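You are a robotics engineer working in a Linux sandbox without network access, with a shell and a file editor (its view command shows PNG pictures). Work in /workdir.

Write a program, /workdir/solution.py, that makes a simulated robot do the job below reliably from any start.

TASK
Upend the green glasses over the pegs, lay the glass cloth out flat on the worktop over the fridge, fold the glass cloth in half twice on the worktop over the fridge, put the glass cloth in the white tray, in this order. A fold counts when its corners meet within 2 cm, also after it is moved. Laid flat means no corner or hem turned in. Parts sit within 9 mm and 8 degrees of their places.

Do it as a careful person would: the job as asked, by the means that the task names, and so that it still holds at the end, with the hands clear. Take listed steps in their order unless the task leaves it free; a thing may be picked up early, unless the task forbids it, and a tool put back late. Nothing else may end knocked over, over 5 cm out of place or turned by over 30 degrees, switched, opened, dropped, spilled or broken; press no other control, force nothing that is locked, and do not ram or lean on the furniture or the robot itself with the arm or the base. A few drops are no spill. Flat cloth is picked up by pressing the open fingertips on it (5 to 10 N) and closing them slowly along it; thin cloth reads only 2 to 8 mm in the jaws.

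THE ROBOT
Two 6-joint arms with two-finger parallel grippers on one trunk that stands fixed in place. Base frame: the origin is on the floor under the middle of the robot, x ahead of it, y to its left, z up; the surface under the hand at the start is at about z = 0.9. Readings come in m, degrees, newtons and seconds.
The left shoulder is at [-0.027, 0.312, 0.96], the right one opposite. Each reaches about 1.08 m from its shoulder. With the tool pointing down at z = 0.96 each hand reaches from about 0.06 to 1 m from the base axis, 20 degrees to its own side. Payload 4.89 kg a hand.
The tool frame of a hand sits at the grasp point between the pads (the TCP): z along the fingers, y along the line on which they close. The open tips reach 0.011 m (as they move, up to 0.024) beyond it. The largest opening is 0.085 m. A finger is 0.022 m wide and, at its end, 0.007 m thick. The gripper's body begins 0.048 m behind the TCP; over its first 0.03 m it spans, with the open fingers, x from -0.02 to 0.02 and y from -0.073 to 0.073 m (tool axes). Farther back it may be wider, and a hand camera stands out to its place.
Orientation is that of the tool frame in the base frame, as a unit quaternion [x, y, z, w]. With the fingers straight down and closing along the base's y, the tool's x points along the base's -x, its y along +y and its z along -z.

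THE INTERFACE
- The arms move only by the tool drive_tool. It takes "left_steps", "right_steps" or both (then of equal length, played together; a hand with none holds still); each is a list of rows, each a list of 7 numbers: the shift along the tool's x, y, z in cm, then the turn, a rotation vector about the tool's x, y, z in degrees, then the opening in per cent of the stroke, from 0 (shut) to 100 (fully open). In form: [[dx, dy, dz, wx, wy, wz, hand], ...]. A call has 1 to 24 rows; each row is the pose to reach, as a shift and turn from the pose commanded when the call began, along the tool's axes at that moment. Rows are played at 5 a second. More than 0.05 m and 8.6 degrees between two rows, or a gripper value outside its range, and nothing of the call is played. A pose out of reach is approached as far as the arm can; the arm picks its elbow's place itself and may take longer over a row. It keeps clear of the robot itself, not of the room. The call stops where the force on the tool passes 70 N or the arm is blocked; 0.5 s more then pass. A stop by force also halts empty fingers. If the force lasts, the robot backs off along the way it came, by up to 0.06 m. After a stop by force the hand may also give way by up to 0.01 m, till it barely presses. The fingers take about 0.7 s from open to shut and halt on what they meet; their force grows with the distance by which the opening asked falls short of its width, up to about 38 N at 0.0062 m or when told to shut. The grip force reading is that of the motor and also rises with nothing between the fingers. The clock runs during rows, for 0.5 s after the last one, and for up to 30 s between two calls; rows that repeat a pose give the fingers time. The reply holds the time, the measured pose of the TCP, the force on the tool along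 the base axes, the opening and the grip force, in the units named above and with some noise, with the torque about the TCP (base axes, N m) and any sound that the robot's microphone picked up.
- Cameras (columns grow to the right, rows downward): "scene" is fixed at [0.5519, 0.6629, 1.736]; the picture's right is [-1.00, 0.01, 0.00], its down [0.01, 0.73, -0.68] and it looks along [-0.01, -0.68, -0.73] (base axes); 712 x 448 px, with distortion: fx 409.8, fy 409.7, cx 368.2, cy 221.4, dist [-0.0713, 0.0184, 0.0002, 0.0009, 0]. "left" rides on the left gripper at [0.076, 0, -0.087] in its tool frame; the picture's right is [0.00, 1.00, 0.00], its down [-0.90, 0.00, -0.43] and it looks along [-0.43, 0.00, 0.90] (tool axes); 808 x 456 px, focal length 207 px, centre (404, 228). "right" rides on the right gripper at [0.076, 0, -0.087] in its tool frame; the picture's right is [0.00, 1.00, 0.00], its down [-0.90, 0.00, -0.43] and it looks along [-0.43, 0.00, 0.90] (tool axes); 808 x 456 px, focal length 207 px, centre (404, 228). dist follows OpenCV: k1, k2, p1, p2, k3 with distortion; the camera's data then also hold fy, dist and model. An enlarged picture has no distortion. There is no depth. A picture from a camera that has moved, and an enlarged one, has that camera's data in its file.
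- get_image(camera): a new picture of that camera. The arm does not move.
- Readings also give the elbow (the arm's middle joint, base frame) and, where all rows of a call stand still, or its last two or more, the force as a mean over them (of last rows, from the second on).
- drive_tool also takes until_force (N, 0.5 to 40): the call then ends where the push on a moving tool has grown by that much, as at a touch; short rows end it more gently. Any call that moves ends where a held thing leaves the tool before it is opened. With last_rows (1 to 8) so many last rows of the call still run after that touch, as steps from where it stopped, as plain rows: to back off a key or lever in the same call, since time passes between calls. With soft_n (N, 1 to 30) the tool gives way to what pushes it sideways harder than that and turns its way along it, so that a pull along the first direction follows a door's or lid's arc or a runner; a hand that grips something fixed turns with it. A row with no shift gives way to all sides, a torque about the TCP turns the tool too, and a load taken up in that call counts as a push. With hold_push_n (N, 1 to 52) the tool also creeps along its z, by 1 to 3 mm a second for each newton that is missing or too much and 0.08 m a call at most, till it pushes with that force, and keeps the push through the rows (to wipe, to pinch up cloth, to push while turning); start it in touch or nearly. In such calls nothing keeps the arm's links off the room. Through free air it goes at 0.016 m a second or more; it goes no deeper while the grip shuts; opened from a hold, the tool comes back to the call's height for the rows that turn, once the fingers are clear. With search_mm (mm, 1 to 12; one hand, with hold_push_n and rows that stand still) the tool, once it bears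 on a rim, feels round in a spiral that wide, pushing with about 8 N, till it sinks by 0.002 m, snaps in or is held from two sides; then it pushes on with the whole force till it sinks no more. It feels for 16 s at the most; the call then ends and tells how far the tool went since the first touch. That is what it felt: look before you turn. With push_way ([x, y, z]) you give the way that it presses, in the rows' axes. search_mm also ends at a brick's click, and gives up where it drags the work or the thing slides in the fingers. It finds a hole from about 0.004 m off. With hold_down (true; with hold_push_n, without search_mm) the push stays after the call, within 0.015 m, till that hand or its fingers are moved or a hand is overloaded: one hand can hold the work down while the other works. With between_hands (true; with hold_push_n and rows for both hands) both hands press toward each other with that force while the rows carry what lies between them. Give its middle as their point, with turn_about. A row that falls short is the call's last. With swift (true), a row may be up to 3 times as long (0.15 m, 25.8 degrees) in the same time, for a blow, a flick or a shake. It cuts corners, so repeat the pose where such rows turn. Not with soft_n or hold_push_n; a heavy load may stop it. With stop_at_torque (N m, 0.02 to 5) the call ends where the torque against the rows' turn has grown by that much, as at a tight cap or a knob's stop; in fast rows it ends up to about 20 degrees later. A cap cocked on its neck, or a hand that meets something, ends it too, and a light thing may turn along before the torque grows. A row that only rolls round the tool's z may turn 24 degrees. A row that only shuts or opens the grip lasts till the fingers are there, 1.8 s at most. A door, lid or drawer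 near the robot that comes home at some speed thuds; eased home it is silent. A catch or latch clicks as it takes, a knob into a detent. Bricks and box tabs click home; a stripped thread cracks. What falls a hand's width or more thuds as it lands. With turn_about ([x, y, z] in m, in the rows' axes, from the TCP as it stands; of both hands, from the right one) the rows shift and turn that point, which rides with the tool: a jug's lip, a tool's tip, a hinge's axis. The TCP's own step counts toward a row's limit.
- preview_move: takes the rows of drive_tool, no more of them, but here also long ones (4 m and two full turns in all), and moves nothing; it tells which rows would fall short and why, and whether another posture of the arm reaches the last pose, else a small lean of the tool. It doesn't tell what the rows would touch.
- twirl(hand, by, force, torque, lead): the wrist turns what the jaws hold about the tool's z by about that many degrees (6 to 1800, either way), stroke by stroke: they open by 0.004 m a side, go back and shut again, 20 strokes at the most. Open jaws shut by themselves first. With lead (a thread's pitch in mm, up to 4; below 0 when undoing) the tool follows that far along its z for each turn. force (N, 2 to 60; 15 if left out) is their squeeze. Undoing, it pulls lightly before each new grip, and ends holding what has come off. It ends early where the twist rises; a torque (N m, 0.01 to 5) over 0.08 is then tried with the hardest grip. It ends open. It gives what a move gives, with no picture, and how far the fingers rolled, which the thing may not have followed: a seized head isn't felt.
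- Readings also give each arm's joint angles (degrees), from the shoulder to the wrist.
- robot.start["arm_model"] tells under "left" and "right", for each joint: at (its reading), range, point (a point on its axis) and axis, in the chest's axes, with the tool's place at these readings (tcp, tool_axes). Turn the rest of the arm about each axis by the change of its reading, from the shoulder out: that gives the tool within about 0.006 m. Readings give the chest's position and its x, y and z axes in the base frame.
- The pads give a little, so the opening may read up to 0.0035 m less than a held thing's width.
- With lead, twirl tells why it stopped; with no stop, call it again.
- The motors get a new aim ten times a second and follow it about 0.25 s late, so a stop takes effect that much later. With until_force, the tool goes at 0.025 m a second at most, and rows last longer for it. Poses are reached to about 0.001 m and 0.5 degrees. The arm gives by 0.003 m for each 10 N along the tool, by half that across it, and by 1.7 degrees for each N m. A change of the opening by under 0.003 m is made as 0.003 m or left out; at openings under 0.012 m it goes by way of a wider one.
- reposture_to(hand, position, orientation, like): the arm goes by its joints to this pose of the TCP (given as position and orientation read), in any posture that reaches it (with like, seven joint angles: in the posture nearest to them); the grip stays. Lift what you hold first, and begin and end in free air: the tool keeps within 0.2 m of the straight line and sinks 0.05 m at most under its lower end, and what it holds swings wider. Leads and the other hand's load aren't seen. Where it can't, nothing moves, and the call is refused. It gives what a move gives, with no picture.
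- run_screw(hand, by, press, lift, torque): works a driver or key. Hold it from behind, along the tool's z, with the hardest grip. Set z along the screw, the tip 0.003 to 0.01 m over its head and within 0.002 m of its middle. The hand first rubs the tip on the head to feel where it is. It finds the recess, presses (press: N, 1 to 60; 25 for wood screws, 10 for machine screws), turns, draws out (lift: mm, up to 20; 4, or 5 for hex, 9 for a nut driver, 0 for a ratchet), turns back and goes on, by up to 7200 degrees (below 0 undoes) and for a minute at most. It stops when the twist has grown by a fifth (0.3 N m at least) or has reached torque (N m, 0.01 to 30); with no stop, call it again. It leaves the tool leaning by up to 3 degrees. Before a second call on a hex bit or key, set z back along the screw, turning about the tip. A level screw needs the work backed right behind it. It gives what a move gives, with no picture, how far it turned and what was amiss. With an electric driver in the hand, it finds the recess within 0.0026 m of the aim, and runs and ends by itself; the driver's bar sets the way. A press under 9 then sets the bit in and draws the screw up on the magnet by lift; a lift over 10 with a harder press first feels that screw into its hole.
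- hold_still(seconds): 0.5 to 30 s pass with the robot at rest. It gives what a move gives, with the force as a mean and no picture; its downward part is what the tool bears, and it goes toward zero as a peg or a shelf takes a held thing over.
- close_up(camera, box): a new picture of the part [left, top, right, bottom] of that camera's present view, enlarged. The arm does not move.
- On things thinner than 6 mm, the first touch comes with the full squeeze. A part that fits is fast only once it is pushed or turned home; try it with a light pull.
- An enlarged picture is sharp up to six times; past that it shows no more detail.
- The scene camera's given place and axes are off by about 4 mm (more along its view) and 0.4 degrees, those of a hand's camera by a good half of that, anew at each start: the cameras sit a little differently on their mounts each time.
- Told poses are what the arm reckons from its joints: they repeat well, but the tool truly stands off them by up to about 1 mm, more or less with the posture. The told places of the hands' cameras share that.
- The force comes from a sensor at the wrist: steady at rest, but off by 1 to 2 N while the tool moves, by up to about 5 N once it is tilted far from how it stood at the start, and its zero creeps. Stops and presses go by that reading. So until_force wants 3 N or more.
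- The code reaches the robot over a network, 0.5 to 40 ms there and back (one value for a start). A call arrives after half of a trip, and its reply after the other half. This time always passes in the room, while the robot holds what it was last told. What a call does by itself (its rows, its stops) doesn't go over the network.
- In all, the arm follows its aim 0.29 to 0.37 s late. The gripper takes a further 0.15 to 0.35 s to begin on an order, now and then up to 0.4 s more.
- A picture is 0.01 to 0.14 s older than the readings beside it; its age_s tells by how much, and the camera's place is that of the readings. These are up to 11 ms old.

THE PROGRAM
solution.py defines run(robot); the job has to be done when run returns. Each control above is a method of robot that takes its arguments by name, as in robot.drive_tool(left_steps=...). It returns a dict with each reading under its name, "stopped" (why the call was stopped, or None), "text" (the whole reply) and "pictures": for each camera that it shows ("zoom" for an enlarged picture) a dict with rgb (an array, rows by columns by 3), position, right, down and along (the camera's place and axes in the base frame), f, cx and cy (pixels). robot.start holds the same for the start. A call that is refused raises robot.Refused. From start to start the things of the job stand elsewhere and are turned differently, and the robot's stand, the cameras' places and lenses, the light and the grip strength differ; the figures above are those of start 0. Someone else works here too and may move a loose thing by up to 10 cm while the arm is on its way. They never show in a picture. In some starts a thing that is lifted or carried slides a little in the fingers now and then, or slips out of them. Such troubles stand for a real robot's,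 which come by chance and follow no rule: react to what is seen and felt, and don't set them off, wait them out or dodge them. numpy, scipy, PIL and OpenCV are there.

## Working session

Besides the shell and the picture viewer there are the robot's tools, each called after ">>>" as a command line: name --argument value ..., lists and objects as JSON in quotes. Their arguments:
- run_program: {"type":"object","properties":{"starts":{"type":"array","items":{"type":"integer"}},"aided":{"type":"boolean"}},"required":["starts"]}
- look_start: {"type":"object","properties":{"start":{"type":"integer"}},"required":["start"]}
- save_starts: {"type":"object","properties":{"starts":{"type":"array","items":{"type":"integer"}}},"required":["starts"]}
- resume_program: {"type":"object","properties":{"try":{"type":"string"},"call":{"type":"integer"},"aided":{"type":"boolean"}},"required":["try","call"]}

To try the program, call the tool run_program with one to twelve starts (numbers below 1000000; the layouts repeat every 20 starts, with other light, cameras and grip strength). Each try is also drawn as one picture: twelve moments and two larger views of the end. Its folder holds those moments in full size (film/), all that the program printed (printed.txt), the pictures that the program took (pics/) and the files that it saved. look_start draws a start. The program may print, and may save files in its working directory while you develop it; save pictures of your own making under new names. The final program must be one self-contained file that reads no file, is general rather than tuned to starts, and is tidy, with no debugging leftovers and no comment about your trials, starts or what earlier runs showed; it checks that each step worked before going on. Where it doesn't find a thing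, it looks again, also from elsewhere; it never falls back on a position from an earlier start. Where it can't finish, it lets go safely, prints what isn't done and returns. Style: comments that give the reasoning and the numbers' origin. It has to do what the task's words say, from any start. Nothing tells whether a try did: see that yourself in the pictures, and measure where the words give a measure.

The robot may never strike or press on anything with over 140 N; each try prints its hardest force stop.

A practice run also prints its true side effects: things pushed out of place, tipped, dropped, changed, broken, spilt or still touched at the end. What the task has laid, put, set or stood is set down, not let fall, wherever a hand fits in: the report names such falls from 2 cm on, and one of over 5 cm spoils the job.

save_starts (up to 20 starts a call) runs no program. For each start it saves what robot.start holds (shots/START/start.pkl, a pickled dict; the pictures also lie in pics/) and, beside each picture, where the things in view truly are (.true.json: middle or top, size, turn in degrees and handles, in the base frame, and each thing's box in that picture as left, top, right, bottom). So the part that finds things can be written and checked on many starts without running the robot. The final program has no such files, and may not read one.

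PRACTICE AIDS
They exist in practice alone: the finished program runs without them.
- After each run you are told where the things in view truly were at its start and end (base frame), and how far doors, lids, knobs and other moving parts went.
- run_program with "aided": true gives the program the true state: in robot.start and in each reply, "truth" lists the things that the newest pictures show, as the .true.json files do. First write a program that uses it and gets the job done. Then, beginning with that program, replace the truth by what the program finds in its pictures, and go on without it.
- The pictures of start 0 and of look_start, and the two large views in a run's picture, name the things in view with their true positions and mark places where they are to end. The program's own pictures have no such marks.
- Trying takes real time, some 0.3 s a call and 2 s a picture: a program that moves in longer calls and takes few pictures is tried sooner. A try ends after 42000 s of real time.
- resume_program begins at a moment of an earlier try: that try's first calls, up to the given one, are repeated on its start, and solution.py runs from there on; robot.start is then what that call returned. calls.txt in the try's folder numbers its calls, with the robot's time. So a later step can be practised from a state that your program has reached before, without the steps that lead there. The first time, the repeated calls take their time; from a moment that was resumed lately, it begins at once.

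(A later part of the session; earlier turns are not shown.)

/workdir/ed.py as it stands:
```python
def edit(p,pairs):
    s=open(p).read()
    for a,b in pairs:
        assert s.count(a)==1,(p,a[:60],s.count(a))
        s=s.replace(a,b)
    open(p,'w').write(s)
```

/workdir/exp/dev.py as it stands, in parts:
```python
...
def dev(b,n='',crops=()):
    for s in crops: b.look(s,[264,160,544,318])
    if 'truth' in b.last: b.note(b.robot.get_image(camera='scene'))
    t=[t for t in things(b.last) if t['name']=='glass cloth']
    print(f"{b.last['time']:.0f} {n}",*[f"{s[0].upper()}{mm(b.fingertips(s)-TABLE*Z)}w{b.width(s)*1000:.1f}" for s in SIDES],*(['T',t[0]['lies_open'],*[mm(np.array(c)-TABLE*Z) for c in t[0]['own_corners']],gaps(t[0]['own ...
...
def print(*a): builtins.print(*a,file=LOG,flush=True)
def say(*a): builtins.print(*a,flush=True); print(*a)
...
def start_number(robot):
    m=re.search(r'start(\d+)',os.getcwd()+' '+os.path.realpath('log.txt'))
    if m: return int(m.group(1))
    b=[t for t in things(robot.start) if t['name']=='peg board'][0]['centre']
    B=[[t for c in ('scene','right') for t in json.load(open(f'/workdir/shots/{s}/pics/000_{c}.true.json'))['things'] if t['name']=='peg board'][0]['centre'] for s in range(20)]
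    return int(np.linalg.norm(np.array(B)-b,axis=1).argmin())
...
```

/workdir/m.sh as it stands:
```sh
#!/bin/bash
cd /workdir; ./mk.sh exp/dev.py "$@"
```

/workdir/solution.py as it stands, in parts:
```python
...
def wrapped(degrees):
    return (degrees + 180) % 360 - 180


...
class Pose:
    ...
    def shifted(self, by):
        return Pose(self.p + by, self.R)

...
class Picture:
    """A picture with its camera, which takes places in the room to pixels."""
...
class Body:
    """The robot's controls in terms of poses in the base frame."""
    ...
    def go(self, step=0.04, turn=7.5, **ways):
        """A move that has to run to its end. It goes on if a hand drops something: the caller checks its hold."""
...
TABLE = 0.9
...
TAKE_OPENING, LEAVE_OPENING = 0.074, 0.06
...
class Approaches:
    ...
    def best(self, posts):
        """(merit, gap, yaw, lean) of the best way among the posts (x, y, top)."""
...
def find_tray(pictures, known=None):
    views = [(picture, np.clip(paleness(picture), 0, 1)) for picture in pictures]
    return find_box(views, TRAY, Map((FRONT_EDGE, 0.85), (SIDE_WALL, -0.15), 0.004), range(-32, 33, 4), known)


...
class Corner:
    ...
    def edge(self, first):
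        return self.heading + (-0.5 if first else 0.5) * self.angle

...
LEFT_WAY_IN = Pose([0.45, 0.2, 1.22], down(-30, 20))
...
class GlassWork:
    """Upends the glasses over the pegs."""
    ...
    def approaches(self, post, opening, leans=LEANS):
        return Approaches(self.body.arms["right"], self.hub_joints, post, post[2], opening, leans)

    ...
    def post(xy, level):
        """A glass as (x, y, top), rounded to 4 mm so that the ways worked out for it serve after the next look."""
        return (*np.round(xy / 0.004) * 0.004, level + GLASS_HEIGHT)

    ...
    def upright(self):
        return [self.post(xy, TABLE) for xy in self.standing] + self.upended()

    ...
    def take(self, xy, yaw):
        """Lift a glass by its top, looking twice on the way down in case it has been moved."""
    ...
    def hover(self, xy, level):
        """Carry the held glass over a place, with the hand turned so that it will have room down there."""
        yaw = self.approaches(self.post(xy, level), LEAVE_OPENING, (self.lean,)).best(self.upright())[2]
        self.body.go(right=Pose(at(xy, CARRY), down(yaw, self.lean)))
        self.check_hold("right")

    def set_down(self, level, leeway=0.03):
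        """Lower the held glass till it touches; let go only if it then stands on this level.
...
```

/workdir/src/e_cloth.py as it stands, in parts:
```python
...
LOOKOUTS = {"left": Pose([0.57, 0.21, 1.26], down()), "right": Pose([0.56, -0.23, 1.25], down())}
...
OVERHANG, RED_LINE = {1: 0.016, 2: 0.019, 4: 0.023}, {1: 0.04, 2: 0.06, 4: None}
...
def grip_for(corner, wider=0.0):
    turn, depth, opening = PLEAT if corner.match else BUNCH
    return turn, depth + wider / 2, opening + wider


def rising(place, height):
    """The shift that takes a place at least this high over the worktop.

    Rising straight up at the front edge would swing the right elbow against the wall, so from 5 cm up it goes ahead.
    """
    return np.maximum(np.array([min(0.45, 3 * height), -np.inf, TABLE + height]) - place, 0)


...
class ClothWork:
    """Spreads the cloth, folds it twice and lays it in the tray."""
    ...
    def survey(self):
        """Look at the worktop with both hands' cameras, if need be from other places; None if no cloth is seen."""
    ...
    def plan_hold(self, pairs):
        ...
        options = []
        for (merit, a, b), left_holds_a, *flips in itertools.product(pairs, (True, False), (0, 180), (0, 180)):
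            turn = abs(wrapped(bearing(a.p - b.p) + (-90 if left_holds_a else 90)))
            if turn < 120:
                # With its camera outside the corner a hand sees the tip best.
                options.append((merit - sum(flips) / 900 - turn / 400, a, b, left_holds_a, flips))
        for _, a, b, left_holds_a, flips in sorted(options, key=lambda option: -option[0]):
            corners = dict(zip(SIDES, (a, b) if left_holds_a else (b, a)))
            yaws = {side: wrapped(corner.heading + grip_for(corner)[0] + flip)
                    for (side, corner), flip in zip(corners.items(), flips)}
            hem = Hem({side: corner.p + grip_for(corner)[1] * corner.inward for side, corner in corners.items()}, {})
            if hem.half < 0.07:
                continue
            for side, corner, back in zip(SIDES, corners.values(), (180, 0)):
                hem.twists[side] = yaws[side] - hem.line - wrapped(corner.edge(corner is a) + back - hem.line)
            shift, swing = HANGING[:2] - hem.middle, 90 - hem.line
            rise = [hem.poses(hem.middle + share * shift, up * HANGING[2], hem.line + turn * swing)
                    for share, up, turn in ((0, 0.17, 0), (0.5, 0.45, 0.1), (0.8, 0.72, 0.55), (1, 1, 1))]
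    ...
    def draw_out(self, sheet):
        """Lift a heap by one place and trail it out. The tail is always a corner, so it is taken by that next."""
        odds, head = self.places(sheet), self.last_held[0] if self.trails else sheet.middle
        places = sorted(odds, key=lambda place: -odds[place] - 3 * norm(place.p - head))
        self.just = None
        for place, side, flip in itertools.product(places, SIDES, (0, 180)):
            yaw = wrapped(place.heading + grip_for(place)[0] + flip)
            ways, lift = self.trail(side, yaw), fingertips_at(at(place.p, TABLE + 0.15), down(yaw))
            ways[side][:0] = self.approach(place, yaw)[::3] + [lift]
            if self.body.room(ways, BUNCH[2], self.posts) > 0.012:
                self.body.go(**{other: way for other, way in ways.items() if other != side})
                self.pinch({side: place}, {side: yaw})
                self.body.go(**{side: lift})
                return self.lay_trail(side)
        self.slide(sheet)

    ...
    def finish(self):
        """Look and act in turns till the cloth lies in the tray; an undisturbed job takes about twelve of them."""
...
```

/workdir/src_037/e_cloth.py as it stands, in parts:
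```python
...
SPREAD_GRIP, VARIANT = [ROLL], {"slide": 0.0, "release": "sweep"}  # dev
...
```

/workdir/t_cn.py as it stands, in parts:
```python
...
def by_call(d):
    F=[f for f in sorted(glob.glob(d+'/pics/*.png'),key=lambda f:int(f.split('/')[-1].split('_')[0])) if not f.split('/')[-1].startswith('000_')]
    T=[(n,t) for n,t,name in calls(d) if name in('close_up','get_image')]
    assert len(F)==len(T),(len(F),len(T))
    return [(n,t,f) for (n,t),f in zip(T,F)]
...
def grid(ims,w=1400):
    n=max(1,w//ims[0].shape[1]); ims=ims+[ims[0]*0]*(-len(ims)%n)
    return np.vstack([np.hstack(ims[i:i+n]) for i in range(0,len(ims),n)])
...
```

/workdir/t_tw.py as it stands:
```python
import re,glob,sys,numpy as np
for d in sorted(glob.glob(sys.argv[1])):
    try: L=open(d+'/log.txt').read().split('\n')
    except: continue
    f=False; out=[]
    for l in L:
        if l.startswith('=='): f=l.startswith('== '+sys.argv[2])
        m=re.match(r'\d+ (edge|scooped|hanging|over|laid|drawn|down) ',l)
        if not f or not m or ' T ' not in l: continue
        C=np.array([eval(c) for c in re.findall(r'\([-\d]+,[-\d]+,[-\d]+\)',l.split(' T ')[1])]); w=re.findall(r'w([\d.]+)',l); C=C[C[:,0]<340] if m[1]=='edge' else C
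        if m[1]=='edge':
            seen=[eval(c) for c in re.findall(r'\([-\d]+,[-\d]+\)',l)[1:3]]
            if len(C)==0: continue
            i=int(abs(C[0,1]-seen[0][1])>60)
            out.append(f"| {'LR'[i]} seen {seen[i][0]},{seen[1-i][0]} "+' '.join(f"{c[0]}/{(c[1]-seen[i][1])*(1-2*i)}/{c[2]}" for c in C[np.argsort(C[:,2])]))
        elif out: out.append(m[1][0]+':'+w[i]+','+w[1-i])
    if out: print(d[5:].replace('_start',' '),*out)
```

View /workdir/v/a.png

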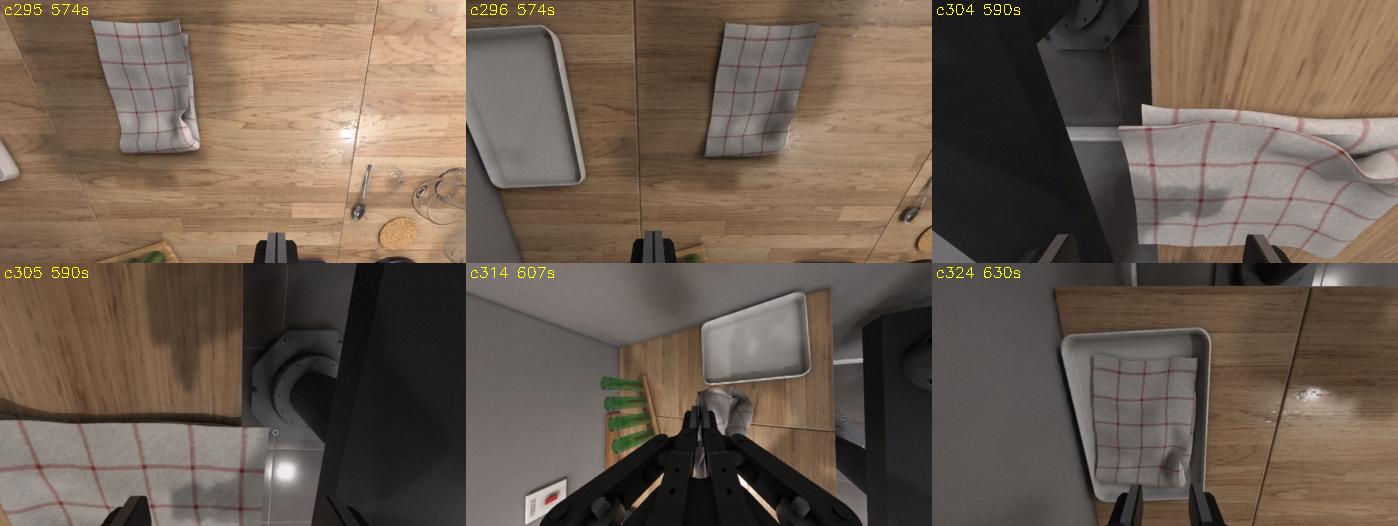

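```bash
cd /workdir && python t_tw.py 'runs/0[56][5-81]_*' tray | cut -c1-170
```

```text
051 61 | L seen 274,280 279/1/-11 297/2/1 309/-2/3 s:1.5,6.5 h:1.5,4.0 o:1.5,4.0 l:1.5,4.3
051 62 | L seen 280,280 284/-6/-5 281/3/5 285/-16/5 279/-28/5 s:6.9,4.5 h:3.6,3.9 o:3.6,3.9 l:3.6,3.9
051 63 | L seen 277,280 284/0/-7 277/-3/3 290/-9/3 287/-14/6 s:5.5,11.5 h:4.0,11.2 o:4.0,4.7 l:4.5,4.7
051 65 | L seen 277,280 280/-1/-7 279/-5/2 290/-7/3 287/-16/6 s:5.1,4.1 h:4.1,4.1 o:4.1,4.1 l:4.1,4.1
051 66 | L seen 275,280 287/-6/0 305/0/1 276/-11/6 296/-10/12 s:6.0,4.8 h:3.6,4.1 o:3.6,4.1 l:3.6,4.3
051 67 | L seen 278,280 276/5/-5 300/2/1 306/-2/3 285/-20/7 s:2.4,5.2 h:2.4,4.1 o:2.4,4.1 l:2.4,4.3
051 68 | L seen 272,291 277/1/-7 275/-1/4 284/-1/5 283/-18/10 | L seen 276,282 284/4/-6 282/3/4 291/2/6 288/-15/10 s:7.6,4.0 h:4.7,3.6 o:4.7,3.6 l:5.5,3.6
051 70 | L seen 282,284 288/-10/1 282/0/3 295/-4/4 291/-24/5 s:6.0,4.8 h:3.2,4.1 o:3.2,4.1 l:3.2,4.4
051 71 | L seen 279,280 281/-4/-8 285/-5/2 279/-1/4 286/-24/10 s:6.7,6.4 h:4.8,4.8 o:4.8,4.8 l:4.8,5.1
055 84 | L seen 275,275 276/-11/-3 291/1/1 295/-2/5 284/-17/5 s:6.7,5.9 h:3.9,4.8 o:3.9,4.8 l:3.9,5.6
055 85 | L seen 275,275 274/-1/-7 270/-12/-1 278/-5/2 278/-16/5 s:6.5,4.0 h:4.0,4.0 o:4.0,4.0 l:4.5,4.0
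055 86 | L seen 275,275 294/2/1 296/-1/4 284/-20/11 276/-5/13 s:6.7,4.5 h:3.1,3.9 o:3.1,3.9 l:3.1,4.5
055 87 | L seen 275,275 270/-15/-21 279/-1/-19 272/-21/-11 278/-2/-10 s:6.4,8.4 h:5.2,6.8 o:5.2,6.4 l:5.6,6.8
055 89 | L seen 275,275 285/6/-7 272/-3/-5 287/-2/2 281/-9/3 s:8.1,7.7 h:4.7,6.5 o:4.7,5.9 l:5.3,6.5
055 90 | L seen 275,275 285/2/-2 274/-8/1 286/-6/1 282/-15/6 s:7.7,4.4 h:4.8,4.1 o:4.8,4.1 l:4.1,4.4
055 91 | L seen 275,275 273/-2/-3 287/4/0 291/0/4 282/-18/4 s:6.7,5.2 h:4.3,4.1 o:4.3,4.1 l:5.2,4.9
055 96 | L seen 275,275 279/-1/-9 267/-12/-1 282/-6/-1 273/-17/2 s:6.7,4.7 h:4.0,4.7 o:4.0,4.7 l:4.5,4.7
055 97 | L seen 275,275 284/1/-7 272/-4/0 286/0/3 277/-14/4 s:5.2,4.8 h:4.0,4.0 o:4.0,4.0 l:4.0,4.4
055 98 | L seen 275,275 274/1/-9 276/-2/-3 279/-6/0 288/-13/5 s:6.8,5.2 h:3.9,4.7 o:3.9,4.7 l:3.9,4.7
055 99 | L seen 275,275 281/0/-9 273/-2/-4 280/-2/-1 277/-23/5 s:8.1,4.5 h:4.8,3.9 o:4.8,3.9 l:4.5,4.5
056 101 | R seen 275,275 263/-35/-24 260/-33/-21 281/-3/-11 284/-20/-7 s:4.0,6.7 h:3.5,3.2 o:3.5,3.2 l:3.5,4.0
056 102 | R seen 275,275 273/3/-6 275/-7/-6 283/0/2 283/1/9 s:4.3,5.6 h:4.0,4.9 o:4.0,4.9 l:4.3,5.2
056 104 | R seen 275,275 274/-5/-6 271/-1/-5 276/-5/-1 272/-9/3 s:4.7,4.7 h:4.0,4.0 o:4.0,4.0 l:4.4,4.0
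056 105 | R seen 275,275 273/3/-6 275/-9/-6 281/2/3 283/-3/7 s:4.9,6.7 h:4.1,4.1 o:4.1,4.1 l:4.9,4.9
056 107 | R seen 275,275 277/-8/-4 273/-4/-2 276/-5/1 274/-6/3 s:4.4,4.8 h:4.0,4.0 o:4.0,4.0 l:4.4,4.0
056 108 | R seen 275,275 282/-6/-1 277/0/0 294/-3/4 292/-3/5 s:5.3,7.6 h:3.9,4.8 o:3.9,4.8 l:4.5,4.5
056 109 | R seen 275,275 277/-2/-3 284/-6/-2 287/-3/2 284/-5/5 s:4.3,6.2 h:3.9,3.9 o:3.9,3.9 l:3.9,3.9
058 112 | R seen 275,275 275/-8/-6 279/-6/-5 277/-12/-2 273/-6/1 s:4.3,4.3 h:4.0,4.0 o:4.0,4.0 l:4.3,4.0
058 113 | R seen 275,275 276/-4/-4 274/-4/-2 277/-11/0 274/-4/3 s:4.4,4.4 h:3.9,3.9 o:3.9,3.9 l:3.9,3.9
058 114 | R seen 275,275 275/-7/-6 272/-8/-5 275/-10/-2 272/-5/-1 s:4.6,6.5 h:4.2,4.9 o:4.2,4.9 l:4.6,5.3
058 115 | R seen 275,275 279/-3/-3 274/-5/-2 276/-11/0 273/-2/1 s:4.3,4.0 h:4.0,3.6 o:4.0,3.6 l:4.0,4.0
058 116 | R seen 275,275 276/-5/-4 273/-6/-2 274/-10/0 273/-3/1 s:4.0,3.6 h:4.0,3.6 o:4.0,3.6 l:4.0,3.6
058 117 | R seen 275,275 280/-5/-3 275/-6/-1 279/-8/2 276/-5/5 s:5.1,6.5 h:4.1,4.3 o:4.1,4.3 l:4.3,4.3
058 118 | L seen 275,275 265/-17/-9 266/-16/-9 281/-7/-2 274/0/0 s:8.0,3.8 h:4.8,3.5 o:4.8,3.8 l:4.5,3.8
058 119 | R seen 275,275 271/-5/-8 273/-3/-8 276/-13/-3 273/-3/0 s:4.4,7.0 h:4.1,4.8 o:4.1,4.8 l:4.4,4.8
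058 120 | R seen 275,275 286/-8/0 280/-5/1 278/-7/3 275/-2/4 s:5.0,6.3 h:4.0,3.6 o:4.0,3.6 l:4.0,3.6
058 122 | L seen 275,275 305/-19/1 278/-12/2 277/-11/4 275/-12/5 s:5.6,4.0 h:4.3,4.0 o:4.3,3.6 l:4.8,4.0
058 123 | R seen 275,275 280/-6/-4 274/-6/-3 278/-12/0 274/-4/0 s:4.7,7.3 h:4.0,4.0 o:4.0,4.0 l:4.5,4.0
061 124 | L seen 275,275 275/-1/-7 280/-4/-5 280/-3/4 281/-2/6 s:7.0,4.3 h:4.7,3.9
061 127 | R seen 275,275 275/-7/-1 286/-6/-1 275/-8/1 274/-2/1 s:4.3,6.7 h:4.1,4.3 o:4.1,4.3 l:4.1,4.3
061 128 | L seen 275,275 281/-27/-7 279/-5/6 278/-19/6 277/-15/7 s:4.4,5.2 h:3.6,4.8 o:3.6,4.8 l:3.6,5.2
061 130 | R seen 275,275 284/-11/-1 278/-7/1 279/-5/2 276/-4/3 s:5.2,6.8 h:4.0,4.4
061 132 | L seen 275,275 282/-6/-1 279/-5/2 280/-6/5 277/-4/7 s:7.7,4.8 h:4.8,4.8 o:4.8,4.8 l:5.5,4.8
061 134 | L seen 275,275 292/-4/-1 285/-1/2 282/-8/6 277/-4/8 s:5.6,4.4 h:4.0,4.0 o:4.0,4.0 l:4.0,4.4
```

```bash
cd /workdir && cat > t_last.py <<'E'
# the k-th last pictures of each start of a run
from t_cn import *
ims=[]; w=int(sys.argv[3]) if len(sys.argv)>3 else 350
for d in sorted(glob.glob(sys.argv[1])):
    P=by_call(d)
    if 'Done' not in open(d+'/printed.txt').read(): continue
    for k in eval(sys.argv[2]):
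        n,t,f=P[k]; im=cv2.resize(cv2.imread(f),(w,round(w*456/808)),interpolation=cv2.INTER_AREA); cv2.putText(im,f"{d[-3:]} c{n}",(3,14),0,.5,(0,255,255),1); ims.append(im)
cv2.imwrite('v/a.png',grid(ims))
E
python t_last.py 'runs/072_*' "(-4,-3)"
```

```text
(no output)
```

View /workdir/v/a.png

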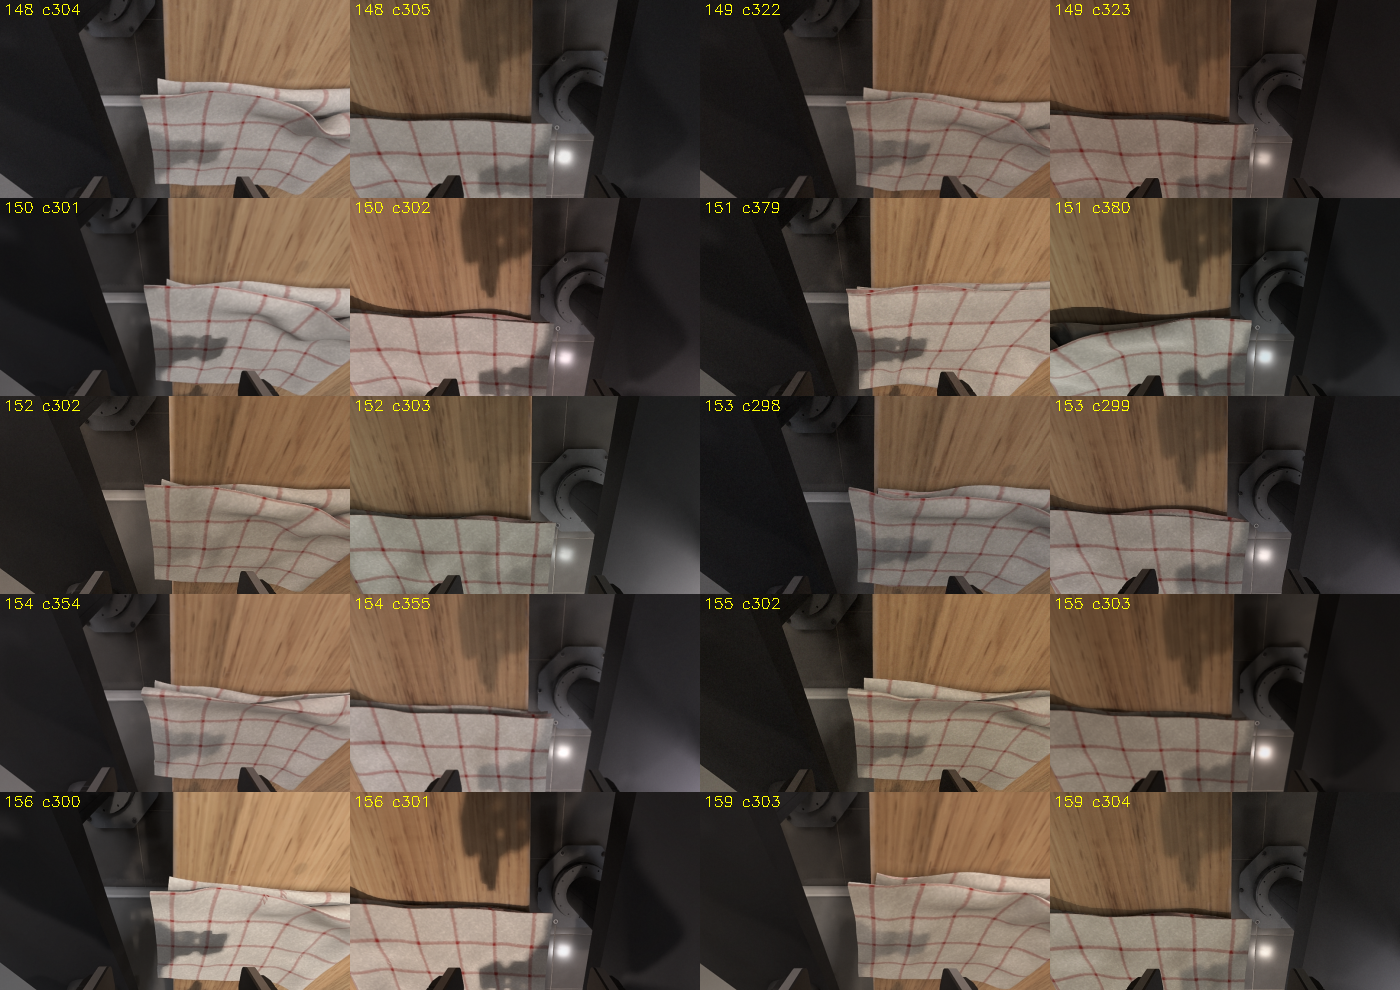

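```bash
cd /workdir && python - <<'E'
from ed import edit
edit('src/e_cloth.py',[
('''def rising(place, height):''','''def grip_yaw(corner, first):
    if corner.match and "pleat" in VARIANT: return corner.edge(first == (VARIANT["pleat"] == "across"))  # dev
    return corner.heading + grip_for(corner)[0]


def rising(place, height):'''),
('''wrapped(corner.heading + grip_for(corner)[0] + flip)
''','''wrapped(grip_yaw(corner, corner is a) + flip)
'''),
('''yaw = wrapped(place.heading + grip_for(place)[0] + flip)''','''yaw = wrapped(grip_yaw(place, True) + flip)'''),
])
E
cat > exp/quick.py <<'E'
import traceback
def cloth_only(robot,turns=18):
    """move the nearest glass aside, then do the cloth"""
    global TURNS
    TURNS=turns
    body=Body(robot); g=GlassWork(body)
    body.go(left=[LEFT_WAY_IN,LOOKOUTS['left'].shifted((-.1,.15,0))])
    g.survey(); g.standing.sort(key=lambda p:p[1])
    xy=g.standing.pop(); g.lean=25
    yaw=g.approaches(g.post(xy,TABLE),TAKE_OPENING,(25,)).best(g.upright())[2]
    g.take(xy,yaw); spot=np.array([.93,.0]); g.hover(spot,TABLE); g.set_down(TABLE); g.standing.append(spot)
    c=ClothWork(body,find_tray([Picture(robot.start['pictures']['right'])]),g.upright())
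    print('== flat')
    try: c.finish(); say('Done',round(body.last['time']))
    except Exception as e:
        say('TROUBLE',repr(e)[:100],round(body.last['time'])); print(traceback.format_exc()[-900:]); dev(body,'trouble')
E
cat > exp/e50.py <<'E'
def run(robot):
    n=start_number(robot); VARIANT.update(pleat=('across','along')[n%2]); OVERHANG[4]=.03
    say(VARIANT); cloth_only(robot)
E
cat mk.sh; ./m.sh exp/quick.py exp/e50.py; python -m pyflakes solution.py | head
```

```text
#!/bin/bash
# mk.sh [experiment]: joins the parts (and an experiment's run) into solution.py
cd /workdir; cat src/*.py $@ > solution.py; python3 -m py_compile solution.py
python3.13: No module named pyflakes
```

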